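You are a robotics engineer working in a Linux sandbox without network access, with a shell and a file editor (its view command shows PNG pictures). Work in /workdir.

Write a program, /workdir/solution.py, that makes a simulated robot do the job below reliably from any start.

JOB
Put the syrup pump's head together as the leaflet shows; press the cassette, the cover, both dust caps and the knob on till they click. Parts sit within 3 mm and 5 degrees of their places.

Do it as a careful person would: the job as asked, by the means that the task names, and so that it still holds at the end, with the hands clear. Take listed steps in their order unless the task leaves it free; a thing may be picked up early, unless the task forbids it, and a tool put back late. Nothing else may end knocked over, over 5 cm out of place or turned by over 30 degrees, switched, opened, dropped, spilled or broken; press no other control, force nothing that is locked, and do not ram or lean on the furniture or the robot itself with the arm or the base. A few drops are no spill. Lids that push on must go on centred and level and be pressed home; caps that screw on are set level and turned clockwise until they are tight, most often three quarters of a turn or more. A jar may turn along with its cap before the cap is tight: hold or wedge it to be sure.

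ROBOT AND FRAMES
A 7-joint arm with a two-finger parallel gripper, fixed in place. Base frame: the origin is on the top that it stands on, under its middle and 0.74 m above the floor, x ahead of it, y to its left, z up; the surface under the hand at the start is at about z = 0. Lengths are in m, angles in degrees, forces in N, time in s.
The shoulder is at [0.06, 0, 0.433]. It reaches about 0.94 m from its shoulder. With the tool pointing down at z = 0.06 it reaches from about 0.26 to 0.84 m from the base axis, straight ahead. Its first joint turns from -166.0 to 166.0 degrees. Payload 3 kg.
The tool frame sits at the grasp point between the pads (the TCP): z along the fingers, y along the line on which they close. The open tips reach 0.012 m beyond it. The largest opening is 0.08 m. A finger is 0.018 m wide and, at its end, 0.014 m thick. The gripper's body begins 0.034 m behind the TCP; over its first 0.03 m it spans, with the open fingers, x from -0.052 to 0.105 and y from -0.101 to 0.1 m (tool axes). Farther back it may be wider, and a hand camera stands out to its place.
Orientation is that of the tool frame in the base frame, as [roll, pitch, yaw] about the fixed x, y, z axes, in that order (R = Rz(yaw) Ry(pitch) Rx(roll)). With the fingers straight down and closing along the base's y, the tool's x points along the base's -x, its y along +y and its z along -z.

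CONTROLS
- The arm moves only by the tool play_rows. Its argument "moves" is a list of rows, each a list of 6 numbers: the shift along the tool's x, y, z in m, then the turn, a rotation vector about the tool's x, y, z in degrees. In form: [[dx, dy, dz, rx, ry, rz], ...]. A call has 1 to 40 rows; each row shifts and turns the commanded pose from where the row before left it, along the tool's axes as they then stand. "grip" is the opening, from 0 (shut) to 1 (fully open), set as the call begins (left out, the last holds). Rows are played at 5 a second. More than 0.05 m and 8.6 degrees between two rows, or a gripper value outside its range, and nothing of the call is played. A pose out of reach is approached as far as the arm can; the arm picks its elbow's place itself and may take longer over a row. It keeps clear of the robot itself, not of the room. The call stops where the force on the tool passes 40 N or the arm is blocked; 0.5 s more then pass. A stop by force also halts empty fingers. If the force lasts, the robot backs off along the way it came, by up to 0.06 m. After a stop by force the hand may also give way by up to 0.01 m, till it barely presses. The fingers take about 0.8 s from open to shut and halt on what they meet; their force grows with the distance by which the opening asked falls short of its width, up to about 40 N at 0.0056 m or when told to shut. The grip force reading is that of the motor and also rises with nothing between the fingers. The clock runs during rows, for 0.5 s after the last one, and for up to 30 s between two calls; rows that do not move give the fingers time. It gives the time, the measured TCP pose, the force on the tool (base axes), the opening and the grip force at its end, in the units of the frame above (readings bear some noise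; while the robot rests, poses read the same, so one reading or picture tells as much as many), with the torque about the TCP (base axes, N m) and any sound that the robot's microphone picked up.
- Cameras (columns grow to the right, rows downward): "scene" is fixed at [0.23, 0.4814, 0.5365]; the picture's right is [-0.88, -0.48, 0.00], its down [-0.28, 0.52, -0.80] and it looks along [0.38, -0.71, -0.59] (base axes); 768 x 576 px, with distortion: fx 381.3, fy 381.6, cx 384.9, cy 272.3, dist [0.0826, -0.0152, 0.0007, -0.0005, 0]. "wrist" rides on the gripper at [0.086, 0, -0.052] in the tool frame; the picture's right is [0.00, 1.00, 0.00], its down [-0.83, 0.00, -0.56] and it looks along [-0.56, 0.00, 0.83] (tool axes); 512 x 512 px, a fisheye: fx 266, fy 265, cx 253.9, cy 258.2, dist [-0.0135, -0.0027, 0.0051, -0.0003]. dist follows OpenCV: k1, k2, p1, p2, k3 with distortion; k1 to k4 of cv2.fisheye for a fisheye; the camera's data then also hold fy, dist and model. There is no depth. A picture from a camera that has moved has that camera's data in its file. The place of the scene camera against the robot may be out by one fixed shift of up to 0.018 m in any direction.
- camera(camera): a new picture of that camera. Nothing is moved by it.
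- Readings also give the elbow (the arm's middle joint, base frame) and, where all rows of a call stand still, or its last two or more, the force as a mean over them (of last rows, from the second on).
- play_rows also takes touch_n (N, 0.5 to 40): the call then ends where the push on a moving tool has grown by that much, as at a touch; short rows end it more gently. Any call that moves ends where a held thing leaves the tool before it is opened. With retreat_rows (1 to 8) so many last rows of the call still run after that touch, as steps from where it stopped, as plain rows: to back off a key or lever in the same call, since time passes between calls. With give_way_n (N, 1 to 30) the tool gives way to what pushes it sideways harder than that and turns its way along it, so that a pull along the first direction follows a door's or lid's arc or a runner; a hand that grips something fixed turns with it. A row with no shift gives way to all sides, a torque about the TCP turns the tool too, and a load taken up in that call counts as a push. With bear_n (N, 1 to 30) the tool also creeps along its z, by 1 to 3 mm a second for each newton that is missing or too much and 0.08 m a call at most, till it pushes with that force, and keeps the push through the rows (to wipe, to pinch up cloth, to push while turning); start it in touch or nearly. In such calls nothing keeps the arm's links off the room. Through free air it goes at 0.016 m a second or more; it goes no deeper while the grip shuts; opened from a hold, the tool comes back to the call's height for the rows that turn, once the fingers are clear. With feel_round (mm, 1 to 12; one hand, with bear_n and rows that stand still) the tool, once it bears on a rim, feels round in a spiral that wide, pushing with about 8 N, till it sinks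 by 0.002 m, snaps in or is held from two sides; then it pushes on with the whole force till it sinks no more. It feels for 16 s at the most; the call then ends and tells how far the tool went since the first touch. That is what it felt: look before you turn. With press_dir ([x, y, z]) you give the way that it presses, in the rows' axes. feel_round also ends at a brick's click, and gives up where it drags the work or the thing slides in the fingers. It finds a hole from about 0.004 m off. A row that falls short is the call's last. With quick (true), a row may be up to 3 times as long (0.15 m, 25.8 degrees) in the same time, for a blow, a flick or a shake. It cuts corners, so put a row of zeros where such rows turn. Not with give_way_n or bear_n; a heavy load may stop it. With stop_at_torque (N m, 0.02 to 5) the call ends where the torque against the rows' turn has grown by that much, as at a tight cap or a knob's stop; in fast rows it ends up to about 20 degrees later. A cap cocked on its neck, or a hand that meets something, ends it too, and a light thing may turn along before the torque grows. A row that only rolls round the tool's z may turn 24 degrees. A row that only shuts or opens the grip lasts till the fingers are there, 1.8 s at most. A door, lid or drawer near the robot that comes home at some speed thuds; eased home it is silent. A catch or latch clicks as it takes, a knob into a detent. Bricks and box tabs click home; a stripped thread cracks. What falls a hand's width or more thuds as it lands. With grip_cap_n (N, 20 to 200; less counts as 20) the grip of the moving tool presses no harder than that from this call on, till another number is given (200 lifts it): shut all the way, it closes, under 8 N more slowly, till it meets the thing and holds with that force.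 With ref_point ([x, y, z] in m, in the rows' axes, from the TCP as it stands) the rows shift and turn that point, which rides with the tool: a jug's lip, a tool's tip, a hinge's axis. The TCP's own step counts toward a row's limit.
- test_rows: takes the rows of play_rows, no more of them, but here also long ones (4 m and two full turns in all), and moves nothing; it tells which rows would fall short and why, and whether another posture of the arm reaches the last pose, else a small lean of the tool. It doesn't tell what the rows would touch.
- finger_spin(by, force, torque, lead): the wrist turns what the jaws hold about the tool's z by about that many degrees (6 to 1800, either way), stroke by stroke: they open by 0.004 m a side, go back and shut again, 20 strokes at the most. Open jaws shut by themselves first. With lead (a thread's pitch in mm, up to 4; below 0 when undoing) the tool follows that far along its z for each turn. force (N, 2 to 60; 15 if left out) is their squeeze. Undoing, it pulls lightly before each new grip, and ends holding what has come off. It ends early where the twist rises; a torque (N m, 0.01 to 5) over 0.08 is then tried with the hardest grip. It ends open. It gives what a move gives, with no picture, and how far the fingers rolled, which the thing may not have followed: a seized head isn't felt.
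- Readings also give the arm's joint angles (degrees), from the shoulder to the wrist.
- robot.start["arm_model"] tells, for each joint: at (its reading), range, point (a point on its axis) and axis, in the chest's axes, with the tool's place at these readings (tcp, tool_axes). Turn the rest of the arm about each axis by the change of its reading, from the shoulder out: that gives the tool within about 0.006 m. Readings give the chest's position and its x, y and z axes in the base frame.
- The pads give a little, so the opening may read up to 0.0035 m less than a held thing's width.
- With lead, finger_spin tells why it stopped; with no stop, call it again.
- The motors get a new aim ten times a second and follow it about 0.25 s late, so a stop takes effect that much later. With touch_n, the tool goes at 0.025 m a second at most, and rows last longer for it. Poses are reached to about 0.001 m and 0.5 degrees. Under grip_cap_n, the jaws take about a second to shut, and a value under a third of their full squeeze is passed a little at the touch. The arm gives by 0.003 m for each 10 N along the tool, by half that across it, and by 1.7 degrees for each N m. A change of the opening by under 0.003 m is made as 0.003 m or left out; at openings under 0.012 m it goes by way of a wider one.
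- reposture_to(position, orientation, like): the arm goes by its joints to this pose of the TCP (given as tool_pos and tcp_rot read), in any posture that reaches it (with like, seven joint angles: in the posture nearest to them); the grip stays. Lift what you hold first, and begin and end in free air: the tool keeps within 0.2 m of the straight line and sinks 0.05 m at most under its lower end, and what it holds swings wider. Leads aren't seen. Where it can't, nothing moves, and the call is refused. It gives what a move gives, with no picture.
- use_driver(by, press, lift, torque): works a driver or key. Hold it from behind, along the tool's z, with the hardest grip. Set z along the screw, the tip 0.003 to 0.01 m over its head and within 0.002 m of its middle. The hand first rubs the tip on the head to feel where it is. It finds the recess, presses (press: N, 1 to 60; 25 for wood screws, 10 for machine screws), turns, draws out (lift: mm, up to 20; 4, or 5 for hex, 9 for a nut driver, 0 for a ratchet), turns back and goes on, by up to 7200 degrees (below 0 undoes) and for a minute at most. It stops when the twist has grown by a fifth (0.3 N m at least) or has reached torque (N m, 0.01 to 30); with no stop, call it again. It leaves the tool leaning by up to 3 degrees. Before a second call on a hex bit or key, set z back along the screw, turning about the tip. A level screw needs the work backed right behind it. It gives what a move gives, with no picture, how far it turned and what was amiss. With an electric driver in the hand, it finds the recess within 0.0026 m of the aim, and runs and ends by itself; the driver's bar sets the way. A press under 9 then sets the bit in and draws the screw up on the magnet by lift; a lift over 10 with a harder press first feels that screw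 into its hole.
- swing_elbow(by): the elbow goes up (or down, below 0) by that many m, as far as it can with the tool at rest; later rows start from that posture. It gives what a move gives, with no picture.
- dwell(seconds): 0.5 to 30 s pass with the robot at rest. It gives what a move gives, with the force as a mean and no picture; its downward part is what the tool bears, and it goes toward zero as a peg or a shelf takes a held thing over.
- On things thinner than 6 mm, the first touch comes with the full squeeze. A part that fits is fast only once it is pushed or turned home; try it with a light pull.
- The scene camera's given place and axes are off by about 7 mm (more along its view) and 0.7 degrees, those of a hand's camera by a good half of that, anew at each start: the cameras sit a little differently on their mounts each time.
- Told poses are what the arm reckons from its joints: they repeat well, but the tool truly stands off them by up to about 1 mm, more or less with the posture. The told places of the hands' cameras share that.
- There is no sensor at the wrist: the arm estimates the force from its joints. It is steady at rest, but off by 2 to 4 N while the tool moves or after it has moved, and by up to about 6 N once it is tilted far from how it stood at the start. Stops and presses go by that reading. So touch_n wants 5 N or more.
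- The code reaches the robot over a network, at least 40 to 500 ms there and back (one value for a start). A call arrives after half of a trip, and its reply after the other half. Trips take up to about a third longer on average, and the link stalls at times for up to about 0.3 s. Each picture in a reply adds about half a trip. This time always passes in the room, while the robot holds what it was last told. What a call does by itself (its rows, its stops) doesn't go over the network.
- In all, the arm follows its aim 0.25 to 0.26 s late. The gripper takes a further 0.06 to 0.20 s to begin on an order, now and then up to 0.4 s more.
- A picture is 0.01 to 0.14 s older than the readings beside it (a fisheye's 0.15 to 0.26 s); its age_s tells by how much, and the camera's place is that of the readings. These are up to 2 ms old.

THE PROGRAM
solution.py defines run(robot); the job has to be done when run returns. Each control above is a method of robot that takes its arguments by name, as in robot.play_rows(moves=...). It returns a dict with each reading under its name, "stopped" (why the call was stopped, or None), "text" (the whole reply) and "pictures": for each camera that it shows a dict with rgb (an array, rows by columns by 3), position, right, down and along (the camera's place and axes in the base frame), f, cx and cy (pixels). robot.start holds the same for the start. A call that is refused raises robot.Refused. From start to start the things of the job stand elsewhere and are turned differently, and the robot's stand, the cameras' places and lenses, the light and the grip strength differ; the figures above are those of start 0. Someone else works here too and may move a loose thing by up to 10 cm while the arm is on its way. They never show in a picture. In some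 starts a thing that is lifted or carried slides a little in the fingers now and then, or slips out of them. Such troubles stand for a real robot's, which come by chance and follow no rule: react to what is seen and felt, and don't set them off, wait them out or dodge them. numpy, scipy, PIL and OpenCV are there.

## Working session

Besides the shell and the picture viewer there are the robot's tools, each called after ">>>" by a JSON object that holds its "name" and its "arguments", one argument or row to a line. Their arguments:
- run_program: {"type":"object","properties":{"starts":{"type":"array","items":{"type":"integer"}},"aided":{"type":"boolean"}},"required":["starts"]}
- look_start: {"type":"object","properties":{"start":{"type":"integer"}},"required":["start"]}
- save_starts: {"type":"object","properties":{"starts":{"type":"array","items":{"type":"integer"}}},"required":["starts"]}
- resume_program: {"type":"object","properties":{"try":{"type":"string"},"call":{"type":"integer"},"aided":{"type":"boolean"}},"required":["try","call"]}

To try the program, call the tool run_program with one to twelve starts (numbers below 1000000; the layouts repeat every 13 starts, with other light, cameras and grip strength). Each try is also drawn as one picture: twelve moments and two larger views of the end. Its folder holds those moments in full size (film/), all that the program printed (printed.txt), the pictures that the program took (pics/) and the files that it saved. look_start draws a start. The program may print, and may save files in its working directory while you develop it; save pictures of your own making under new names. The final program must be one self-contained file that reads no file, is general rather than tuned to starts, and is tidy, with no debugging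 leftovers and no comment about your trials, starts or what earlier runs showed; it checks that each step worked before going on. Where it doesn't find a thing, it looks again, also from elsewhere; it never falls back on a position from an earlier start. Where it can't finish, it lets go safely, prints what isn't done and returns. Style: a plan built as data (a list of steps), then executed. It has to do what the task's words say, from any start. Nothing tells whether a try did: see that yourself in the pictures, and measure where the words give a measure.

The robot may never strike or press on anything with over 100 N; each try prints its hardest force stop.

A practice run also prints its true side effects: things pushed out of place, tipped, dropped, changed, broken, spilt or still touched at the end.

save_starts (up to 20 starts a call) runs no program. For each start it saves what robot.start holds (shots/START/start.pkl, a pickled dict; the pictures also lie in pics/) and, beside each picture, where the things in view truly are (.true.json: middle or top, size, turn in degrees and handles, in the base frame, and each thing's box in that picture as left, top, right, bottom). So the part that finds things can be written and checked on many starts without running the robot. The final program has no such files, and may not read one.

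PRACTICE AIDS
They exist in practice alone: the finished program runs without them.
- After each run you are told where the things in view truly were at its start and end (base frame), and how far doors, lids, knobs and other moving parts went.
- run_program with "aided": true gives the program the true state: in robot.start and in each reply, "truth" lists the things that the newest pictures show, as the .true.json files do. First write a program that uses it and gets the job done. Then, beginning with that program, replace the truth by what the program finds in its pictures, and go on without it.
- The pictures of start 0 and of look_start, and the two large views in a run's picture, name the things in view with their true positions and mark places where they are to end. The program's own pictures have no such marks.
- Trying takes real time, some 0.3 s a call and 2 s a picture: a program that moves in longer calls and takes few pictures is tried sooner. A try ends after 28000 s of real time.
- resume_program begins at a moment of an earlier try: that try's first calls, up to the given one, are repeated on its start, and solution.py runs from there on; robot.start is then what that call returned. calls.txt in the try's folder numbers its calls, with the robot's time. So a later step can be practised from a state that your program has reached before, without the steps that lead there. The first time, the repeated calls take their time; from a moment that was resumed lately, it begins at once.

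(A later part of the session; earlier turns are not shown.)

```bash
cd /workdir; cat dev/v_core.py dev/v_fit.py dev/v_parts.py
```

```text
import cv2
import numpy as np
from scipy.optimize import least_squares
from scipy.spatial.transform import Rotation

# Lengths are in mm and angles in degrees throughout; only the robot's own calls use metres.

# ---------------------------------------------------------------- frames

UP = np.array([0.0, 0.0, 1.0])


def frame(pos=(0, 0, 0), turn=(0, 0, 0)):
    """A 4 x 4 pose from a place and a rotation vector."""
    pose = np.eye(4)
    pose[:3, :3] = cv2.Rodrigues(np.radians(np.array(turn, float)))[0]
    pose[:3, 3] = pos
    return pose


def flat(x=0.0, y=0.0, z=0.0, yaw=0.0):
    return frame((x, y, z), (0, 0, yaw))


def inv(pose):
    return np.linalg.inv(pose)


def apply(pose, points):
    return np.asarray(points, float) @ pose[:3, :3].T + pose[:3, 3]


def turn_of(pose):
    return Rotation.from_matrix(pose[:3, :3]).as_rotvec(degrees=True)


def yaw_of(pose):
    return np.degrees(np.arctan2(pose[1, 0] - pose[0, 1], pose[0, 0] + pose[1, 1]))


def tilt_of(pose):
    return np.degrees(np.arccos(np.clip(pose[2, 2], -1, 1)))


def wrap(angle, period=360.0):
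    return (angle + period / 2) % period - period / 2


def norm(vector):
    return float(np.linalg.norm(vector))


# ---------------------------------------------------------------- pictures

class View:
    """One picture with its lens; `told` is the camera's pose as the robot gives it."""

    def __init__(self, picture, correction=None):
        self.rgb = np.asarray(picture["rgb"])
        self.image = cv2.GaussianBlur(self.rgb.astype(np.float32), (0, 0), 0.6)
        self.focal = np.array([picture["f"], picture.get("fy", picture["f"])])
        self.centre = np.array([picture["cx"], picture["cy"]])
        self.dist = np.array(picture.get("dist", np.zeros(5)), float)
        self.fisheye = picture.get("model") == "fisheye"
        u, _, vt = np.linalg.svd(np.column_stack([picture[k] for k in ("right", "down", "along")]))
        self.told = frame(1000 * np.array(picture["position"]))
        self.told[:3, :3] = u @ vt
        self.pose = self.told if correction is None else self.told @ correction
        self.tool, self.occluders, self._contrast = None, [], None

    def contrast(self):
        """The colour gradients' tensor (xx, xy, yy) per pixel, relative to the local brightness."""
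        if self._contrast is None:
            soft = cv2.GaussianBlur(self.image, (0, 0), 0.8)
            level = 8 * (cv2.blur(soft.mean(2), (7, 7)) + 40)[..., None]
            gx, gy = cv2.Sobel(soft, cv2.CV_32F, 1, 0) / level, cv2.Sobel(soft, cv2.CV_32F, 0, 1) / level
            self._contrast = np.dstack([(gx * gx).sum(2), (gx * gy).sum(2), (gy * gy).sum(2)])
        return self._contrast

    def lens(self, points):
        """Pixels of points that are given in the camera's own axes."""
        xy, z, k = points[..., :2], points[..., 2:], self.dist
        r = np.maximum(np.linalg.norm(xy, axis=-1, keepdims=True), 1e-9)
        if self.fisheye:
            t = np.arctan2(r, z)
            s = t * t
            bent = t * (1 + s * (k[0] + s * (k[1] + s * (k[2] + s * k[3]))))
        else:
            t = np.minimum(r / np.maximum(z, 1e-6), 2.0)
            s = t * t
            bent = t * (1 + s * (k[0] + s * (k[1] + s * k[4])))
        return self.centre + self.focal * xy * bent / r

    def project(self, points):
        return self.lens(apply(inv(self.pose), points))

    def inside(self, pixels):
        height, width = self.rgb.shape[:2]
        u, v = pixels[..., 0], pixels[..., 1]
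        ok = (u > 4) & (u < width - 5) & (v > 4) & (v < height - 5)
        if self.fisheye:
            ok &= np.linalg.norm((pixels - self.centre) / self.focal, axis=-1) < 1.03
        return ok

    def sample(self, pixels, image=None):
        pixels = pixels.astype(np.float32)
        return cv2.remap(self.image if image is None else image, pixels[..., 0], pixels[..., 1],
                         cv2.INTER_LINEAR, borderMode=cv2.BORDER_REPLICATE)


# ---------------------------------------------------------------- outline models

class Shape:
    """The edges that a thing shows in a picture, and the solids that may hide them."""

    def __init__(self, spacing=1.0):
        self.spacing = spacing
        self.points, self.tangents, self.inked = np.zeros((0, 3)), np.zeros((0, 3)), np.zeros(0, bool)
        self.flanks, self.cylinders, self.boxes = [], [], []

    def _add(self, points, tangents, inked=False):
        self.points = np.vstack([self.points, points])
        self.tangents = np.vstack([self.tangents, np.broadcast_to(tangents, points.shape)])
        self.inked = np.r_[self.inked, np.full(len(points), inked)]
        return self

    def ring(self, x, y, z, radius, start=0, end=360, count=None):
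        count = count or max(8, int(np.radians(end - start) * radius / self.spacing))
        a = np.radians(start + (end - start) * (np.arange(count) + 0.5) / count)
        c, s = np.cos(a), np.sin(a)
        return self._add(np.c_[x + radius * c, y + radius * s, np.full(count, z)], np.c_[-s, c, 0 * c])

    def line(self, a, b, inked=False, count=None):
        """A step in colour, or with `inked` the middle of a thin dark stroke."""
        a, b = np.array(a, float), np.array(b, float)
        count = count or max(3, int(norm(b - a) / self.spacing))
        along = 0.08 + 0.84 * (np.arange(count)[:, None] + 0.5) / count
        return self._add(a + along * (b - a), (b - a) / norm(b - a), inked)

    def rectangle(self, x0, x1, y0, y1, z):
        corners = [(x0, y0, z), (x1, y0, z), (x1, y1, z), (x0, y1, z)]
        for i in range(4):
            self.line(corners[i - 1], corners[i])
        return self

    def flank(self, x, y, radius, z0, z1):
        """The two side outlines of an upright cylinder."""
        self.flanks.append((x, y, radius, z0, z1))
        return self

    def cylinder(self, x, y, radius, z0, z1):
        self.cylinders.append((x, y, radius, z0, z1))
        return self

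    def box(self, x0, x1, y0, y1, z0, z1):
        self.boxes.append((np.array([x0, y0, z0], float), np.array([x1, y1, z1], float)))
        return self

    def hides(self, points, eye, margin=0.0):
        """Which of the points lie behind a solid, seen from the eye (all in the shape's frame)."""
        ray = eye - points
        ray = np.where(np.abs(ray) < 1e-9, 1e-9, ray)
        hidden = np.zeros(len(points), bool)
        for x, y, radius, z0, z1 in self.cylinders:
            t0, t1 = (z0 - margin - points[:, 2]) / ray[:, 2], (z1 + margin - points[:, 2]) / ray[:, 2]
            low, high = np.maximum(np.minimum(t0, t1), 0), np.minimum(np.maximum(t0, t1), 1)
            off = points[:, :2] - (x, y)
            t = np.clip(-(off * ray[:, :2]).sum(1) / (ray[:, :2] ** 2).sum(1), low, high)
            hidden |= (low < high) & (np.linalg.norm(off + t[:, None] * ray[:, :2], axis=1) < radius + margin)
        for near, far in self.boxes:
            t0, t1 = (near - margin - points) / ray, (far + margin - points) / ray
            hidden |= np.maximum(np.minimum(t0, t1).max(1), 0) < np.minimum(np.maximum(t0, t1).min(1), 1)
        return hidden

    def outline(self, eye):
        """Points, tangents and kinds of all edges for that eye, and which of them it can see."""
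        points, tangents, inked = [self.points], [self.tangents], [self.inked]
        for x, y, radius, z0, z1 in self.flanks:
            heights = np.linspace(z0, z1, max(3, int(round((z1 - z0) / self.spacing))))
            away = eye[:2] - (x, y)
            spread = np.arccos(min(1.0, radius / max(norm(away), 1e-6)))
            for a in np.arctan2(away[1], away[0]) + np.array([-spread, spread]):
                points.append(np.c_[np.full((len(heights), 2), (x + radius * np.cos(a), y + radius * np.sin(a))), heights])
                tangents.append(np.tile(UP, (len(heights), 1)))
                inked.append(np.zeros(len(heights), bool))
        points = np.vstack(points)
        return points, np.vstack(tangents), np.concatenate(inked), ~self.hides(points, eye, -0.25)


def visible_edges(view, shape, pose, others=()):
    """The shape's edges in this view: points in its own frame, pixels, pixel normals, kinds, numbers."""
    eye = view.pose[:3, 3]
    points, tangents, inked, seen = shape.outline(apply(inv(pose), eye))
    world = apply(pose, points)
    for solid, place in others:
        seen &= ~solid.hides(apply(inv(place), world), apply(inv(place), eye), 0.8)
    pixels = view.project(world)
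    along = view.project(apply(pose, points + 0.2 * tangents)) - pixels
    length = np.linalg.norm(along, axis=1)
    seen &= view.inside(pixels) & (length > 0.01 * view.focal[0] / np.linalg.norm(world - eye, axis=1))
    normals = along[:, ::-1] * (1, -1) / np.maximum(length, 1e-9)[:, None]
    return points[seen], pixels[seen], normals[seen], inked[seen], np.flatnonzero(seen)


def edge_offsets(view, pixels, normals, inked, reach):
    """How far along each normal the picture's nearest clear edge lies (pixels), and how clear it is (0 to 1)."""
    steps = np.arange(-reach - 2, reach + 2.01, 0.5)
    across = pixels[:, None] + steps[None, :, None] * normals[:, None]
    side = (normals[:, ::-1] * (1, -1))[:, None]
    profile = sum(view.sample(across + k * side) for k in (-1, 0, 1)) / 3
    level = profile.mean((1, 2))[:, None] + 40
    slope = np.linalg.norm(profile[:, 4:-2] - profile[:, 2:-4], axis=2) / level
    dip = (profile[:, 6:] + profile[:, :-6] - 2 * profile[:, 3:-3]).mean(2) / level
    strength, steps = np.where(inked[:, None], dip, slope), steps[3:-3]
    before, peak, after = strength[:, :-2], strength[:, 1:-1], strength[:, 2:]
    merit = np.where((peak >= before) & (peak > after), peak, 0) * np.exp(-(steps[1:-1] / reach) ** 2)
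    best, rows = merit.argmax(1), np.arange(len(pixels))
    before, peak, after = before[rows, best], peak[rows, best], after[rows, best]
    offsets = steps[1:-1][best] + 0.25 * (before - after) / np.minimum(before - 2 * peak + after, -1e-9)
    clear = np.clip((peak - 0.015) / 0.06, 0, 1) * (merit[rows, best] > 0)
    return np.where(clear > 0, offsets, 0), clear


def match(view, shape, pose, others, reach):
    """Pairs the shape's visible edge points with the picture's edges."""
    points, pixels, normals, inked, _ = visible_edges(view, shape, pose, others)
    if not len(points):
        return points, pixels, normals, np.zeros(0)
    offsets, clear = edge_offsets(view, pixels, normals, inked, reach)
    return points, pixels + offsets[:, None] * normals, normals, clear


def misfit(view, camera, pose, pairs):
    points, found, normals, _ = pairs
    return ((view.lens(apply(inv(camera) @ pose, points)) - found) * normals).sum(1)


def solve(residuals, clear, start, spread, scale, rounds=3):
    """Robust Gauss-Newton on pixel residuals; `spread` is each unknown's prior doubt, 0 to keep it fixed."""
    x, free = start.copy(), np.flatnonzero(spread)
    for _ in range(rounds):
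        r = residuals(x)
        slopes = np.column_stack([(residuals(x + 0.01 * np.eye(len(x))[i]) - r) / 0.01 for i in free])
        weight = clear / (1 + (r / scale) ** 2) ** 2
        prior = 1 / spread[free] ** 2
        x[free] -= np.linalg.solve(slopes.T @ (weight[:, None] * slopes) + np.diag(prior),
                                   slopes.T @ (weight * r) + prior * x[free])
    return x


def fit(views, shape, guess, spread, others=(), reaches=(4, 3, 2, 2)):
    """Refines a pose on the pictures' edges; gives it with the share of the edges that it explains."""
    x, spread = np.zeros(6), np.array(spread, float)

    def pose_at(x):
        return guess @ frame(x[:3], x[3:])

    def residuals(x):
        return np.concatenate([misfit(v, v.pose, pose_at(x), p) for v, p in zip(views, pairs)])

    for reach in reaches:
        pairs = [match(v, shape, pose_at(x), [*others, *v.occluders], reach) for v in views]
        clear = np.concatenate([p[3] for p in pairs])
        if len(clear) < 12:
            return guess, 0.0
        x = solve(residuals, clear, x, spread, 0.45 * reach)
    return pose_at(x), float(np.mean(np.minimum(2 * clear, 1) * (np.abs(residuals(x)) < 0.8)))


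def search(view, shape, guess, shifts, turns=((0, 0, 0),), others=(), keep=1):
    """Tries the guess at every shift (base axes) and turn (own axes); gives the poses that lie best on edges."""
    ranked, to_camera = [], inv(view.pose)
    for turn in turns:
        pose = guess @ frame(turn=turn)
        points, _, normals, _, _ = visible_edges(view, shape, pose, [*others, *view.occluders])
        if len(points) < 12:
            continue
        pick = np.linspace(0, len(points) - 1, min(len(points), 90)).astype(int)
        nx, ny = normals[pick].T
        pixels = view.lens(apply(to_camera @ pose, points[pick])[None] + (shifts @ to_camera[:3, :3].T)[:, None])
        xx, xy, yy = np.moveaxis(view.sample(pixels, view.contrast()), 2, 0)
        across = np.sqrt(np.maximum(xx * nx * nx + 2 * xy * nx * ny + yy * ny * ny, 0))
        along = np.sqrt(np.maximum(xx * ny * ny - 2 * xy * nx * ny + yy * nx * nx, 0))
        score = (np.maximum(across - along, 0) / (across + 0.025)).mean(1)
        ranked.append((score.max(), frame(shifts[score.argmax()]) @ pose))
    ranked.sort(key=lambda entry: -entry[0])
    return [pose for _, pose in ranked[:keep]]


def disc_of_shifts(radius, step):
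    line = np.arange(-round(radius / step), round(radius / step) + 1) * step
    x, y = np.meshgrid(line, line)
    return np.c_[x.ravel(), y.ravel(), np.zeros(x.size)][np.hypot(x, y).ravel() <= radius + 1e-6]


def yaws(angles):
    return [(0, 0, angle) for angle in angles]


# ---------------------------------------------------------------- the pump's parts

MAT_TOP = 10.0
DRIVE_TOP = 72.3
SPINDLE = (92.0, -48.0)
PIN = 14.14
CORNERS = ((1, 1), (-1, 1), (-1, -1), (1, -1))
PORT_X, PORT_Y = 31.0, -51.0


def drive_shape():
    """Its frame lies on the top at the shaft, x toward the display and y toward the back."""
    shape = Shape().rectangle(72.1, 112.2, 18.15, 40.05, 0).ring(0, 0, 0.2, 11.1)
    for angle in np.radians(np.arange(-45, 226, 30)):
        ray, centre = np.array([np.cos(angle), np.sin(angle), 0]), np.array([*SPINDLE, 0])
        shape.line(centre + 15.7 * ray, centre + 18.3 * ray, inked=True)
    for x in (-36.15, -32.2, -25.8, 39.1):
        shape.line((x, -73.5, 0), (x, -68, 0), inked=True)
    shape.line((37, -66.9, 0), (42, -66.9, 0), inked=True)
    shape.cylinder(-55, 0, 3, 0, 44).cylinder(55, 0, 4, 0, 44).cylinder(*SPINDLE, 3, 0, 12)
    return shape.box(-3.5, 3.5, -3.5, 3.5, 0, 30).box(-77, 123, -81.5, 58.5, MAT_TOP - DRIVE_TOP, -0.5)


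def rotor_shape():
    shape = Shape().ring(0, 0, 4.3, 28).rectangle(-3.7, 3.7, -3.7, 3.7, 34).flank(0, 0, 7.4, 8, 30)
    for sx, sy in CORNERS:
        shape.flank(sx * PIN, sy * PIN, 2.4, 12, 29).cylinder(sx * PIN, sy * PIN, 2.4, 4, 32)
        shape.ring(sx * PIN, sy * PIN, 32, 1.65)
    return shape.cylinder(0, 0, 7.4, 4, 33.5).cylinder(0, 0, 28, 0, 4.3)


def roller_shape():
    shape = Shape(0.7).ring(0, 0, 18, 7.85).ring(0, 0, 18, 2.7).ring(0, 0, 0, 7.85).ring(0, 0, 0, 2.7)
    return shape.flank(0, 0, 7.85, 1, 17).cylinder(0, 0, 7.85, 0, 18)


def star_shape():
    """The arm at +x +y is the pointed one."""
    shape = Shape(0.8).ring(0, 0, 4, 8.3)
    for k, (sx, sy) in enumerate(CORNERS):
        shape.ring(sx * PIN, sy * PIN, 4, 2.85)
        if k:
            shape.ring(sx * PIN, sy * PIN, 4, 7.5, 90 * k - 45, 90 * k + 135)
        shape.line((sx * 3.7, sy * 14.3, 4), (sx * 8.8, sy * 19.4, 4))
        shape.line((sx * 14.3, sy * 3.7, 4), (sx * 19.4, sy * 8.8, 4))
        shape.cylinder(sx * PIN, sy * PIN, 7.5, 0, 4)
    return shape.cylinder(0, 0, 14.5, 0, 4)


def cassette_shape():
    """Its frame lies under the middle between the ears; the red port is at -x."""
    shape = Shape(1.5).ring(0, 0, 38, 43.9, 0, 180).ring(0, 0, 38, 34, 0, 180)
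    shape.line((-22, -60, 38), (22, -60, 38)).line((-30, -41, 38), (30, -41, 38))
    for side, bore in ((-1, 3.05), (1, 4.05)):
        shape.line((side * 43.9, -10, 38), (side * 43.9, -55, 38)).line((side * 34, 0, 38), (side * 34, -40, 38))
        shape.ring(side * 55, 0, 38, 8.7, -10 - 90 * side, 190 - 90 * side).ring(side * 55, 0, 38, bore, count=20)
        shape.ring(side * PORT_X, PORT_Y, 38.4, 8.95, count=48)
        shape.cylinder(side * PORT_X, PORT_Y, 3.5, 38, 50).cylinder(side * 55, 0, 8.7, 0, 38)
        shape.box(side * 39 - 4.9, side * 39 + 4.9, -60, 0, 0, 38)
    for angle in np.radians(np.arange(5, 180, 10)):
        shape.cylinder(39 * np.cos(angle), 39 * np.sin(angle), 4.9, 0, 38)
    return shape.box(-43.9, 43.9, -60, -41, 0, 38)


def cover_shape():
    shape = Shape().ring(0, 0, 26, 10.3).flank(0, 0, 10.7, 10, 24).ring(0, 0, 8, 41.6, count=90)
    return shape.cylinder(0, 0, 10.7, 8, 25.5)


def cap_shape():
    shape = Shape(0.7).ring(0, 0, 16.2, 7.0).ring(0, 0, 0, 6.9).flank(0, 0, 6.9, 1, 15)
    return shape.cylinder(0, 0, 6.9, 0, 16.2)


def knob_shape():
    return Shape(0.7).ring(0, 0, 18, 10.55).ring(0, 0, 2, 12.3).cylinder(0, 0, 10.55, 0, 18)


def hand_shape(opening):
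    """Fingers, body and camera in the tool's frame."""
    shape = Shape()
    for side in (-1, 1):
        shape.box(-9.3, 9.3, *sorted([side * opening / 2, side * (opening / 2 + 14)]), -7, 10)
        shape.box(-10.5, 10.5, *sorted([side * (opening / 2 + 2), side * (opening / 2 + 26)]), -40, -7)
    return shape.box(-52, 32, -102, 102, -130, -34)
```

```bash
cd /workdir; cat dev/v_arm.py dev/debug.py dev/e3.py
```

```text
# ---------------------------------------------------------------- the arm

DOWN = frame(turn=(0, 180, 0))
STILL = [0.0] * 6


def pointing_down(pos, heading):
    """The tool upright at a place, with its camera toward the compass angle `heading`."""
    return flat(*pos, heading - 180) @ DOWN


def shifted(pose, shift):
    return frame(shift) @ pose


def raised(pose, height):
    return shifted(pose, height * UP)


class Arm:
    """Moves and pictures in the base frame. It keeps the commanded pose, which the rows start from."""

    def __init__(self, robot):
        self.robot = robot
        self.model = robot.start["arm_model"]
        self.shoulder = 1000 * (np.array(robot.start["chest position"]) + self.model["point"][0])
        self.correction, self.offset, self.heard = np.eye(4), np.zeros(3), []
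        self.aim = None
        self.note(robot.start)

    def note(self, reply, aim=None):
        self.reply = reply
        self.pose = frame(1000 * np.array(reply["tool_pos"]))
        self.pose[:3, :3] = Rotation.from_euler("xyz", reply["tcp_rot"], degrees=True).as_matrix()
        self.opening, self.force = 1000 * reply["opening"], np.array(reply["force"], float)
        self.joints = np.array(reply["joint angles"], float)
        self.aim = self.pose if aim is None or reply["stopped"] else aim
        self.heard += [line for line in reply["text"].lower().splitlines() if "click" in line]

    def rows(self, poses, step, turn=7.0):
        rows, at = [], self.aim
        for pose in poses:
            shift, spin = pose[:3, 3] - at[:3, 3], turn_of(inv(at) @ pose)
            count = int(np.ceil(max(norm(shift) / step, norm(spin) / turn, 0.01)))
            for _ in range(count):
                move = frame(at[:3, :3].T @ shift / count, spin / count)
                rows.append([float(v) for v in (*move[:3, 3] / 1000, *spin / count)])
                at = at @ move
        return rows

    def play(self, rows, **options):
        """Plays rows, in as many calls as it takes; says whether they ran to their end."""
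        for first in range(0, len(rows), 40):
            batch, aim = rows[first:first + 40], self.aim
            for row in batch:
                aim = aim @ frame(1000 * np.array(row[:3]), row[3:])
            self.note(self.robot.play_rows(moves=batch, **options), aim)
            if self.reply["stopped"]:
                return False
        return True

    def go(self, *poses, step=35.0, rest=1, **options):
        return self.play(self.rows(poses, step) + [STILL] * rest, **options)

    def grip(self, width, wait=3, **options):
        self.play([STILL] * wait, grip=float(np.clip(width / 80, 0, 1)), **options)

    def view(self, camera="wrist"):
        picture = self.robot.camera(camera=camera)["pictures"][camera]
        view = View(picture)
        if camera == "wrist":
            view.tool = self.pose
            view.occluders = [(hand_shape(self.opening), self.pose)]
            self.place_camera(view)
        return view

    def place_camera(self, view):
        view.pose = shifted(view.told, -self.offset) @ self.correction


import pickle
_n=[0]; _tag=['']
def tag(t): _tag[0]=t; print('==',t)
np.set_printoptions(precision=2,suppress=True,linewidth=170)
_view=Arm.view
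def _dview(self,camera='wrist'):
    r=self.robot.camera(camera=camera); 
    class R:
        def camera(s,camera): return r
    rob=self.robot; self.robot=R()
    try: v=_view(self,camera)
    finally: self.robot=rob
    pickle.dump(dict(pic=r['pictures'][camera],reply={k:x for k,x in self.reply.items() if k not in('pictures','truth','arm_model')},truth=r.get('truth'),corr=self.correction,off=self.offset),open(f'v{_n[0]:03d}_{_tag[0].replace(" ","")}.pkl','wb'))
    v.n=_n[0]; _n[0]+=1; self.truth=r.get('truth') or getattr(self,'truth',None)
    return v
Arm.view=_dview
_note=Arm.note
_calls=[]
def _dnote(self,reply,aim=None):
    _note(self,reply,aim)
    known=('clock','tool_pos','tcp_rot','force','ft_torque','opening','gripper_force','joint angles','elbow','joints allow','chest ','truth')
    extra=[l for l in reply['text'].splitlines() if not l.startswith(known)]
    e=(self.pose[:3,3]-aim[:3,3]) if aim is not None else np.zeros(3)
    r=turn_of(self.pose@inv(aim)) if aim is not None else np.zeros(3)
    print(f"   . t{reply['clock']} p{self.pose[:3,3]} e{e} r{r} F{self.force} o{self.opening:.1f} J{np.round(self.joints).astype(int).tolist()}",*extra)
Arm.note=_dnote
def pz(P): return f"({P[0,3]:.2f} {P[1,3]:.2f} {P[2,3]:.2f} yaw {yaw_of(P):.2f} tilt {tilt_of(P):.2f})"

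CAMERA_OUT=86.4
def over(target,heading,height,ahead=CAMERA_OUT):
    a=np.radians(heading)
    return pointing_down((target[0]-ahead*np.cos(a),target[1]-ahead*np.sin(a),height),heading)

def lean(arm,pose):
    """tilts the tool outward about its TCP as far as the elbow-up posture needs"""
    d=pose[:3,3]-arm.shoulder; r=norm(d[:2]); axis=np.array([-d[1],d[0],0])/r
    for t in range(0,45):
        P=frame(pose[:3,3])@frame(turn=axis*t)@frame(-pose[:3,3])@pose
        z=-P[:3,2]; out=np.array([d[0],d[1],0])/r; out=out-z*(out@z); out/=norm(out)
        w=P[:3,3]+207*z-88*out
        if norm(w-arm.shoulder)>214: break
    return P
def travel(arm,goal,h=170):
    a=arm.aim; pts=[]
    def seg(p,q):
        n=int(max(1,np.ceil(norm(q-p)/30)))
        return [p+(q-p)*(i+1)/n for i in range(n)]
    p0=a[:3,3]; p1=goal[:3,3]
    az=lambda p: np.degrees(np.arctan2(p[1],p[0]-60))
    def head(P):
        y=np.degrees(np.arctan2(P[1,0],P[0,0])); return az(P[:3,3])+wrap(y-az(P[:3,3])-225)+225
    h0,h1=head(a),head(goal)
    A=np.r_[p0[:2],max(h,p0[2])]; B=np.r_[p1[:2],max(h,p1[2])]
    for p in seg(p0,A): pts.append(lean(arm,pointing_down(p,h0)))
    n=int(max(1,np.ceil(norm(B-A)/30),np.ceil(abs(h1-h0)/7)))
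    for i in range(1,n+1): pts.append(lean(arm,pointing_down(A+(B-A)*i/n,h0+(h1-h0)*i/n)))
    for p in seg(B,p1)[:-1]: pts.append(lean(arm,pointing_down(p,h1)))
    arm.go(*pts,goal,rest=2)
    if abs(arm.joints[2])>20:
        aim=arm.aim; arm.note(arm.robot.swing_elbow(by=0.2),aim); arm.go(goal,rest=2)

def calibrate(arm,guess):
    shape=drive_shape(); views=[];pairs=[]
    c=apply(guess,(35,-15,0)); y=yaw_of(guess)
    for hd,h,ah in ((0,160,45),(-90,160,60),(0,200,70),(90,160,60),(180,160,45)):
        travel(arm,over(c,y+hd,h,ah),160); v=arm.view()
        g=search(v,shape,guess,disc_of_shifts(14,1.0),yaws((-2,0,2)))[0]
        P,q=fit([v],shape,g,(5,5,5,0.7,0.7,3),reaches=(5,4,3,2,2)); print('cal view',pz(P),q)
        views.append(v); pairs.append(match(v,shape,P,v.occluders,2))
    A=np.vstack([np.hstack([v.tool[:3,:3],np.eye(3)]) for v in views]); b=np.concatenate([v.told[:3,3]-v.tool[:3,3] for v in views])
    A=np.vstack([A,[0,0,0,0,0,1]]); b=np.r_[b,0]
    sol=np.linalg.lstsq(A,b,rcond=None)[0]; arm.offset=sol[3:]; print('mount',sol,(A@sol-b).std())
    def res(x): return np.concatenate([misfit(v,shifted(v.told,-arm.offset)@frame(x[:3],x[3:6]),guess@flat(x[6],x[7],0,x[8]),p) for v,p in zip(views,pairs)])
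    clear=np.concatenate([p[3] for p in pairs]); x=np.zeros(9)
    for sc in (30,5,1.5,0.8): x=solve(res,clear,x,np.array([8,8,8,1,1,1,30,30,10.]),sc)
    print('cal',x,np.median(np.abs(res(x))))
    arm.correction=frame(x[:3],x[3:6])
    return guess@flat(x[6],x[7],0,x[8])

def settle(arm,goal,lift=6,tol=0.25,tries=4):
    aim=goal
    for i in range(tries):
        arm.go(raised(aim,lift),aim,step=6,rest=2)
        err=arm.pose[:3,3]-goal[:3,3]; rot=turn_of(arm.pose@inv(goal))
        print('settle',i,err,rot)
        if norm(err[:2])<tol and norm(rot)<0.35: break
        aim=shifted(aim,-err*0.9); aim[:3,:3]=frame(turn=-rot*0.8)[:3,:3]@aim[:3,:3]

def truth(arm,name,near=None):
    T=[t for t in arm.truth if t['name']==name]
    if near is not None: T.sort(key=lambda t:norm(np.array(t['centre'][:2])*1000-near[:2]))
    return T[0]
def run(robot):
    arm=Arm(robot); arm.truth=robot.start['truth']; T0=list(arm.truth)
    t=truth(arm,'pump drive'); D=flat(t['centre'][0]*1000,t['centre'][1]*1000,DRIVE_TOP,t['yaw'])@flat(-23,11.5)
    tag('cal'); D=calibrate(arm,D); print('drive',pz(D))
    rollers=sorted([t for t in T0 if t['name']=='pump roller'],key=lambda t:-norm(t['centre']))
    get=lambda n:[t for t in T0 if t['name']==n][0]
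    # name, truth, shape, foot z, origin offset, grip point, pick heading, place heading, width, seat, engage, press, lean
    steps=[('rotor',get('pump rotor'),rotor_shape(),10,(0,0),(0,0,27),90,90,15,flat(0,0,0),30,0,0)]
    for k,(sx,sy) in enumerate(CORNERS):
        hd=45 if sx*sy>0 else -45
        steps.append((f'roller{k}',rollers[k],roller_shape(),10,(0,0),(0,0,16),-90 if k>1 else hd,hd,16,flat(sx*PIN,sy*PIN,4.3),28,0,0))
    steps+=[('star',get('star plate'),star_shape(),19,(0,0),(0,0,8.5),0,0,44,flat(0,0,22.3),12,0,0),
      ('cassette',get('tube cassette'),cassette_shape(),10,(0,8),(0,-50.5,33),180,180,19,flat(0,0,0),44,30,0),
      ('cover',get('clear pump cover'),cover_shape(),10,(0,0),(0,0,23),180,180,22,flat(0,0,33),6,30,10),
      ('red',get('red dust cap'),cap_shape(),10,(0,0),(0,0,16),-90,-90,14,flat(-PORT_X,PORT_Y,38.4),12,25,0),
      ('yellow',get('yellow dust cap'),cap_shape(),10,(0,0),(0,0,16),-90,-90,14,flat(PORT_X,PORT_Y,38.4),12,25,0),
      ('knob',get('speed knob'),knob_shape(),10,(0,0),(0,0,16),-90,-90,22,flat(*SPINDLE,0),12,25,0)]
    placed=[]
    for name,t,shape,foot,org,gp,h_pick,h_put,width,seat,engage,press,ln in steps:
        tag(name); y=yaw_of(D)
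        G=flat(t['centre'][0]*1000,t['centre'][1]*1000,foot,y)@flat(*org)
        big=name=='cassette'
        look=lean(arm,over(G[:3,3],y+h_pick,125 if big else 100 if name in('rotor','cover') else 85, 0 if name in ('cassette','cover') else 70))
        travel(arm,look); arm.grip(80 if name=='star' else width+14); v=arm.view()
        rnd=name not in('rotor','star','cassette')
        g=search(v,shape,G,disc_of_shifts(5,0.5))[0]
        P,q=fit([v],shape,g,(3,3,0.3,0,0,0 if rnd else 5)); print('found',pz(P),q,'view',v.n,'truth',t['centre'],t['yaw'])
        P[2,3]=foot
        grip=pointing_down(gp,h_pick)@frame(turn=(0,-ln,0))
        goal=P@grip
        print('grasp z axis',goal[:3,2])
        arm.go(lean(arm,raised(goal,45)),raised(goal,22),step=20,rest=2,grip=(width+14)/80); v=arm.view()
        P2,q=fit([v],shape,P,(3,3,0.3,0,0,0 if rnd else 5)); print('close',pz(P2),q,'view',v.n)
        arm.go(raised(goal,8),step=6,rest=0,touch_n=8); settle(arm,goal,lift=6,tries=2,tol=0.4)
        arm.grip(0,wait=5); v=arm.view()
        held=inv(arm.pose)@P
        P3,q=fit([v],shape,P,(2,2,0.3,0.3,0.3,0 if rnd else 3)); print('gripped',pz(P3),q,'view',v.n,'in tool',(inv(arm.pose)@P3)[:3,3],'expected',held[:3,3])
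        want=inv(grip)
        held[1,3]=want[1,3]
        arm.go(raised(arm.aim,12),step=6,rest=0)
        dh=h_put-h_pick
        S=D@seat@flat(yaw=dh)
        travel(arm,raised(S@inv(held),engage+25),185); v=arm.view()
        P4,q=fit([v],shape,arm.pose@held,(2,2,2,3,3,0 if rnd else 3)); print('carried',q,'view',v.n,'in tool',(inv(arm.pose)@P4)[:3,3],'turn',turn_of(inv(held)@inv(arm.pose)@P4))
        D2,q=fit([v],drive_shape(),D,(2,2,0.3,0,0,2),others=placed+[(shape,arm.pose@held)]); print('drive now',pz(D2),q)
        if name.startswith('roller') or name=='star':
            R2,q=fit([v],rotor_shape(),D,(1,1,0.3,0,0,3),others=placed[1:]+[(shape,arm.pose@held)]); print('rotor now',pz(R2),q)
            if name=='roller0': Rr=R2.copy(); Rr[2,3]=DRIVE_TOP
            S=Rr@seat@flat(yaw=dh)
        goal=S@inv(held)
        settle(arm,raised(goal,engage+3)); v=arm.view()
        depth=engage+3-(4 if name=='star' else 0)
        ok=arm.go(raised(arm.aim,-min(depth,10)),step=1.0,rest=2,touch_n=6); print('enter',ok,'above seat',arm.pose[2,3]-goal[2,3])
        if ok and depth>10:
            ok=arm.go(raised(arm.aim,-(depth-10+(0 if name=='star' else 3))),step=1.5,rest=2,touch_n=8); print('down',ok,'above seat',arm.pose[2,3]-goal[2,3])
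        if press and arm.pose[2,3]-goal[2,3]<6:
            for k in range(7):
                arm.go(raised(arm.aim,-1.5),step=1.5,rest=2); print('press',k,arm.force,'above seat',arm.pose[2,3]-goal[2,3],arm.heard)
                if arm.heard or abs(arm.force[2])>press: break
            arm.heard=[]
            v=arm.view()
            if abs(arm.force[2])>3: arm.go(raised(arm.aim,0.25*abs(arm.force[2])),rest=2)
        v=arm.view()
        arm.grip(arm.opening+7,wait=4)
        arm.go(raised(arm.pose,45),step=8,rest=2); v=arm.view()
        P5,q=fit([v],shape,S,(0.5,0.5,3,2,2,0 if rnd else 3),others=placed); print('placed',pz(inv(D)@P5),q,'view',v.n)
        placed.append((shape,S))
    tag('end')
    travel(arm,over(D[:3,3],yaw_of(D),170,60)); arm.view()
```

```bash
cd /workdir; grep -v '^   \.' runs/005_start5/printed.txt | cut -c1-220 | head -220
```

```text
== cal
cal view (525.87 -127.29 70.33 yaw 178.67 tilt 0.50) 1.0
cal view (518.84 -130.36 70.11 yaw 178.70 tilt 0.30) 1.0
cal view (525.89 -127.44 69.75 yaw 178.68 tilt 0.19) 1.0
cal view (522.76 -120.04 70.39 yaw 178.68 tilt 0.48) 1.0
cal view (515.62 -123.27 69.74 yaw 178.58 tilt 0.34) 0.9840186238288879
mount [ 86.44  -0.01 -51.26   0.76  -0.4    0.  ] 0.13150673193545012
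cal [ 0.52 -2.93 -4.75  0.05  0.59 -0.08  1.66  0.77  0.05] 0.10661745027448197
drive (520.12 -124.64 72.30 yaw 179.05 tilt 0.00)
== rotor
found (673.21 -114.73 9.72 yaw 178.86 tilt 0.00) 0.835835337638855 view 5 truth [0.674, -0.115, 0.027] 179.0
grasp z axis [ 0.  0. -1.]
close (673.58 -114.63 10.07 yaw 179.32 tilt 0.00) 0.6836254596710205 view 6
settle 0 [4.39 0.03 4.6 ] [-0.27  1.41 -0.16]
settle 1 [2.49 0.33 4.6 ] [-0.08  1.3   0.74]
gripped (673.37 -114.81 10.12 yaw 178.21 tilt 0.01) 0.19803659617900848 view 7 in tool [ 0.24  1.46 31.33] expected [ 0.16  1.62 31.45]
carried 0.7139387726783752 view 8 in tool [ 0.08 -0.18 30.53] turn [-0.38 -0.58  0.89]
drive now (520.12 -124.64 72.30 yaw 179.05 tilt 0.00) 0.0
settle 0 [ 65.51   4.59 -27.14] [ 0.29 -0.9  -0.29]
settle 1 [-59.59  -3.91  24.56] [0.   0.6  0.21]
settle 2 [-5.99 -0.21  2.36] [-0.2   0.2   0.21]
settle 3 [-0.09 -0.01  0.36] [-0.2   0.2  -0.29]
enter True above seat 22.960306111051764
down False above seat 10.060306111051759
placed (0.71 0.21 -2.06 yaw -1.52 tilt 1.80) 0.05879820138216019 view 11
== roller0
found (769.60 -6.83 9.95 yaw 179.05 tilt 0.00) 0.9537572264671326 view 12 truth [0.771, -0.007, 0.019] 89.0
grasp z axis [ 0.  0. -1.]
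close (769.25 -7.37 10.00 yaw 179.05 tilt 0.00) 0.74301677942276 view 13
settle 0 [-0.2   0.93  1.4 ] [-0.   -0.14  0.15]
settle 1 [-0.2   0.33  0.2 ] [-0.   -0.14  0.15]
gripped (769.56 -6.56 9.96 yaw 179.05 tilt 0.33) 0.7010309100151062 view 14 in tool [-0.05 -0.12 16.24] expected [ 0.12 -0.35 16.2 ]
carried 0.9795918464660645 view 15 in tool [-2.28 -0.03 17.55] turn [-2.09  1.76 -0.  ]
drive now (521.28 -129.25 72.18 yaw 176.69 tilt 0.00) 0.5806829929351807
rotor now (519.66 -123.65 72.33 yaw 178.33 tilt 0.00) 0.07463841140270233
settle 0 [-0.35 -0.41  0.1 ] [ 0.42 -0.15  0.22]
settle 1 [-0.15 -0.21 -0.1 ] [0.   0.   0.22]
settle 2 [0.65 0.19 0.2 ] [ 0.   -0.   -0.28]
settle 3 [-0.35 -0.31 -0.  ] [-0.07 -0.07  0.22]
enter True above seat 20.999392324295798
down True above seat -2.900607675704208
placed (14.84 13.09 1.75 yaw -0.72 tilt 0.56) 0.4007989764213562 view 18
== roller1
found (714.64 -5.90 10.03 yaw 179.05 tilt 0.00) 0.927035927772522 view 19 truth [0.716, -0.006, 0.019] 89.0
grasp z axis [ 0. -0. -1.]
close (714.35 -4.98 10.14 yaw 179.05 tilt 0.00) 0.620109498500824 view 20
settle 0 [ 0.06 -0.    0.8 ] [ 0.28 -0.29  0.15]
settle 1 [-1.04 -0.2   0.2 ] [-0.21 -0.07  0.15]
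gripped (715.10 -7.70 9.79 yaw 179.05 tilt 0.14) 0.7797935009002686 view 21 in tool [-2.14 -0.01 16.42] expected [-0.52  0.92 16.2 ]
carried 0.8969072103500366 view 22 in tool [-2.86 -0.12 17.09] turn [ 1.65  1.02 -0.  ]
drive now (519.32 -125.43 72.30 yaw 179.03 tilt 0.00) 0.36508527398109436
rotor now (519.87 -125.43 72.32 yaw 177.72 tilt 0.00) 0.10232836753129959
settle 0 [-0.7  -0.65 -0.5 ] [ 0.06 -0.36  0.32]
settle 1 [-0.2  -0.05  0.  ] [ 0.21  0.06 -0.18]
enter True above seat 21.001603818826553
down True above seat -3.0983961811734417
placed (-13.57 13.28 4.37 yaw -0.72 tilt 0.51) 0.0767558142542839 view 25
== roller2
found (659.97 -4.87 10.03 yaw 179.05 tilt 0.00) 0.9248554706573486 view 26 truth [0.661, -0.005, 0.019] 89.0
grasp z axis [-0. -0. -1.]
close (659.86 -5.33 9.64 yaw 179.05 tilt 0.00) 0.7622293829917908 view 27
settle 0 [-0.77 -0.03  0.4 ] [ 0.   -0.   -0.05]
settle 1 [-0.27 -0.23 -0.3 ] [ 0.   -0.   -0.05]
gripped (659.35 -6.16 9.79 yaw 179.05 tilt 0.06) 0.621052622795105 view 28 in tool [-1.17 -0.43 15.91] expected [ 0.13  0.17 15.7 ]
carried 0.16495507955551147 view 29 in tool [ 0.07  0.79 15.6 ] turn [-0.08 -0.13 -0.  ]
drive now (521.20 -129.33 72.22 yaw 176.58 tilt 0.00) 0.5525590777397156
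rotor now (520.09 -124.24 72.33 yaw 177.05 tilt 0.00) 0.07305499166250229
settle 0 [ 0.4  -0.06  0.3 ] [-0.    0.    0.22]
settle 1 [-0.7   0.04 -0.4 ] [-0.07  0.07 -0.18]
settle 2 [ 0.4  -0.26  0.3 ] [-0.07  0.07 -0.18]
settle 3 [-0.4   0.04  0.1 ] [-0.07  0.07  0.32]
enter True above seat 20.700000000000003
down True above seat -3.3999999999999915
placed (-13.83 -14.94 4.22 yaw 134.28 tilt 0.01) 0.06024450063705444 view 32
== roller3
found (604.96 -3.68 10.08 yaw 179.05 tilt 0.00) 0.8728323578834534 view 33 truth [0.606, -0.004, 0.019] 89.0
grasp z axis [-0. -0. -1.]
close (604.82 -4.45 9.77 yaw 179.05 tilt 0.00) 0.7960780262947083 view 34
settle 0 [-0.06  0.58 -0.1 ] [-0.1   0.2   0.15]
settle 1 [-0.26 -0.42  0.1 ] [-0.2  -0.2  -0.15]
gripped (604.35 -5.12 9.89 yaw 179.05 tilt 0.12) 0.5602116584777832 view 35 in tool [-1.07 -0.39 16.21] expected [ 0.38  0.2  16.1 ]
carried 0.821052610874176 view 36 in tool [-2.8  -0.3  17.87] turn [-1.07  0.09  0.  ]
drive now (518.95 -126.11 72.32 yaw 178.70 tilt 0.00) 0.48698753118515015
rotor now (519.37 -124.28 72.23 yaw 177.03 tilt 0.00) 0.22401762008666992
settle 0 [0.08 0.38 0.6 ] [-0.27  0.29 -0.08]
settle 1 [ 0.08  0.38 -0.4 ] [ 0.21 -0.08 -0.08]
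settle 2 [-0.12 -0.22  0.4 ] [ 0.21 -0.08 -0.08]
settle 3 [-0.02 -0.22  0.5 ] [-0.21  0.22  0.02]
enter True above seat 20.6993030945018
down True above seat -3.3006969054982136
placed (14.65 -15.58 5.66 yaw 44.28 tilt 1.91) 0.4129643738269806 view 39
== star
found (768.08 -116.52 18.87 yaw 179.12 tilt 0.00) 0.8685897588729858 view 40 truth [0.769, -0.117, 0.021] 179.0
grasp z axis [ 0. -0. -1.]
close (767.86 -116.59 18.82 yaw 179.00 tilt 0.00) 0.8745225667953491 view 41
settle 0 [0.52 0.12 0.5 ] [ 0.2   0.1  -0.02]
settle 1 [-0.28  0.22 -0.5 ] [-0.3   0.1  -0.02]
gripped (767.45 -116.22 19.20 yaw 178.79 tilt 0.07) 0.9103932976722717 view 42 in tool [0.23 0.21 7.7 ] expected [-0.41 -0.08  7.9 ]
carried 0.9062120318412781 view 43 in tool [0.73 0.26 7.69] turn [-0.28  0.07 -0.02]
drive now (521.48 -129.14 72.16 yaw 176.73 tilt 0.00) 0.520328938961029
rotor now (520.70 -125.07 72.32 yaw -178.86 tilt 0.00) 0.12184663116931915
settle 0 [0.12 0.09 0.2 ] [0.  0.1 0.1]
enter False above seat 7.499602098942958
placed (0.40 -0.89 22.40 yaw -0.27 tilt 0.91) 0.2229674756526947 view 46
== cassette
found (292.88 -118.85 9.72 yaw 179.12 tilt 0.00) 0.8861197233200073 view 47 truth [0.294, -0.111, 0.035] 179.0
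grasp z axis [-0.  0. -1.]
close (292.75 -118.77 10.32 yaw 179.06 tilt 0.00) 0.918216347694397 view 48
settle 0 [-0.05 -0.24  0.1 ] [ 0.    0.1  -0.02]
gripped (292.77 -119.28 10.69 yaw 179.00 tilt 0.24) 0.8799149990081787 view 49 in tool [-0.08 50.68 32.41] expected [ 0.03 50.26 33.1 ]
carried 0.8477752804756165 view 50 in tool [-0.04 50.74 32.59] turn [ 0.21 -0.08 -0.11]
drive now (516.12 -125.34 72.41 yaw 179.02 tilt 0.00) 0.6041666865348816
settle 0 [-0.32  0.55 -0.4 ] [-0.   -0.1   0.27]
settle 1 [-0.02 -0.25  0.4 ] [-0.   -0.1   0.27]
settle 2 [-0.12 -0.05  0.  ] [ 0.1  -0.1  -0.23]
enter False above seat 43.0
placed (-0.80 0.50 -0.07 yaw -0.21 tilt 0.70) 0.333400696516037 view 53
== cover
found (235.34 27.21 9.71 yaw 179.05 tilt 0.00) 0.5987755656242371 view 54 truth [0.236, 0.027, 0.023] 89.0
grasp z axis [-0.17  0.   -0.98]
close (236.99 27.35 10.07 yaw 179.05 tilt 0.00) 0.6283435225486755 view 55
settle 0 [ 0.66 -0.21  0.7 ] [ 0.    0.1  -0.35]
settle 1 [-0.44  0.39  0.6 ] [ 0.   -0.    0.25]
gripped (235.40 27.60 10.32 yaw 179.05 tilt 0.25) 0.6853917241096497 view 56 in tool [ 3.6  -0.49 23.  ] expected [ 3.61 -0.1  23.33]
carried 0.43571168184280396 view 57 in tool [ 2.74 -0.15 22.32] turn [-0.15 -2.49 -0.  ]
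drive now (520.12 -124.66 72.30 yaw 179.08 tilt 0.00) 0.0
settle 0 [ 2.22 -5.26 19.6 ] [-0.76  1.51 -0.35]
settle 1 [ 4.92 -1.06 12.  ] [-0.69  0.11  0.42]
settle 2 [ 5.32 -1.06 11.6 ] [-0.49  0.    0.59]
settle 3 [ 5.42 -0.76 11.3 ] [-0.69  0.21  0.52]
enter False above seat 19.899999999999977
placed (-0.27 0.32 33.44 yaw -0.00 tilt 0.88) 0.2313195765018463 view 60
== red
found (325.38 26.09 10.25 yaw 179.05 tilt 0.00) 0.6515151262283325 view 61 truth [0.326, 0.026, 0.019] 89.0
grasp z axis [-0. -0. -1.]
close (325.25 25.13 10.18 yaw 179.05 tilt 0.00) 0.9632353186607361 view 62
settle 0 [ 0.22 -0.39 -0.7 ] [-0.01 -0.5  -0.15]
settle 1 [ 0.12 -0.29 -0.6 ] [ 0.2  -0.1   0.35]
gripped (325.29 24.56 10.26 yaw 179.05 tilt 0.06) 0.7777777910232544 view 63 in tool [-1.29 -0.23 15.14] expected [ 0.24 -0.15 15.4 ]
carried 1.0 view 64 in tool [-0.23 -0.1  14.47] turn [ 1.89 -0.03 -0.  ]
drive now (518.11 -126.69 72.45 yaw 178.04 tilt 0.00) 0.473819762468338
settle 0 [0.96 1.15 3.  ] [ 0.19 -0.6   0.2 ]
settle 1 [0.96 1.75 1.2 ] [ 0.2 -0.2  0.4]
settle 2 [-1.04 -1.75 -0.2 ] [-0.1  0.3 -0.3]
settle 3 [-1.14 -1.15 -2.  ] [-0.3  0.  -0.3]
enter False above seat 12.700267844532235
placed (-30.85 -51.00 38.38 yaw 0.00 tilt 1.30) 0.2714695632457733 view 67
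== yellow
found (380.49 25.09 10.25 yaw 179.05 tilt 0.00) 0.7175572514533997 view 68 truth [0.381, 0.025, 0.019] 89.0
grasp z axis [-0. -0. -1.]
close (380.22 24.86 10.33 yaw 179.05 tilt 0.00) 0.9485294222831726 view 69
settle 0 [0.41 0.31 0.3 ] [ 0.2  -0.1   0.25]
settle 1 [-0.09 -0.09  0.3 ] [ 0.2  -0.1   0.25]
gripped (379.90 23.96 10.23 yaw 179.05 tilt 0.06) 0.7910447716712952 view 70 in tool [-1.1  -0.51 16.06] expected [ 0.04  0.06 16.3 ]
carried 0.9516128897666931 view 71 in tool [ 0.38 -0.27 14.32] turn [ 1.41 -0.14 -0.  ]
drive now (519.78 -125.63 72.34 yaw 179.39 tilt 0.00) 0.5800913572311401
settle 0 [-0.25  1.52  3.5 ] [0.3 0.1 0.1]
settle 1 [-0.35  0.82  2.6 ] [0.4 0.2 0.1]
settle 2 [-0.25  0.52  2.3 ] [0.1 0.3 0.3]
settle 3 [-0.75  0.82  1.8 ] [-0.1  0.   0.1]
enter False above seat 17.599887679684116
placed (31.58 -50.83 38.51 yaw 0.00 tilt 2.16) 0.35605254769325256 view 74
== knob
found (460.71 23.52 10.11 yaw 179.05 tilt 0.00) 0.7102676630020142 view 75 truth [0.461, 0.023, 0.019] 89.0
grasp z axis [-0. -0. -1.]
close (460.44 22.70 10.04 yaw 179.05 tilt 0.00) 0.8484848737716675 view 76
settle 0 [-0.91  0.28 -0.8 ] [0.1  0.3  0.25]
settle 1 [-0.31 -0.32 -0.1 ] [-0.1  -0.1  -0.25]
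gripped (460.06 21.86 10.00 yaw 179.05 tilt 0.22) 0.839354932308197 view 77 in tool [-1.32 -0.41 15.8 ] expected [ 0.35  0.2  15.8 ]
carried 0.6892572045326233 view 78 in tool [ 5.5  -0.02 12.9 ] turn [-2.59 -0.28 -0.  ]
drive now (515.87 -129.95 72.62 yaw 176.15 tilt 0.00) 1.0
settle 0 [1.47 0.63 5.1 ] [-0.12 -1.1   0.4 ]
settle 1 [1.97 0.53 3.8 ] [-0.42 -1.09  0.51]
settle 2 [1.57 0.53 2.8 ] [-0.42 -1.19  0.61]
settle 3 [1.17 0.63 3.  ] [-0.41 -0.69  0.6 ]
enter False above seat 18.499999999999986
placed (91.97 -47.97 0.54 yaw 0.00 tilt 0.88) 0.21194013953208923 view 81
== end
```

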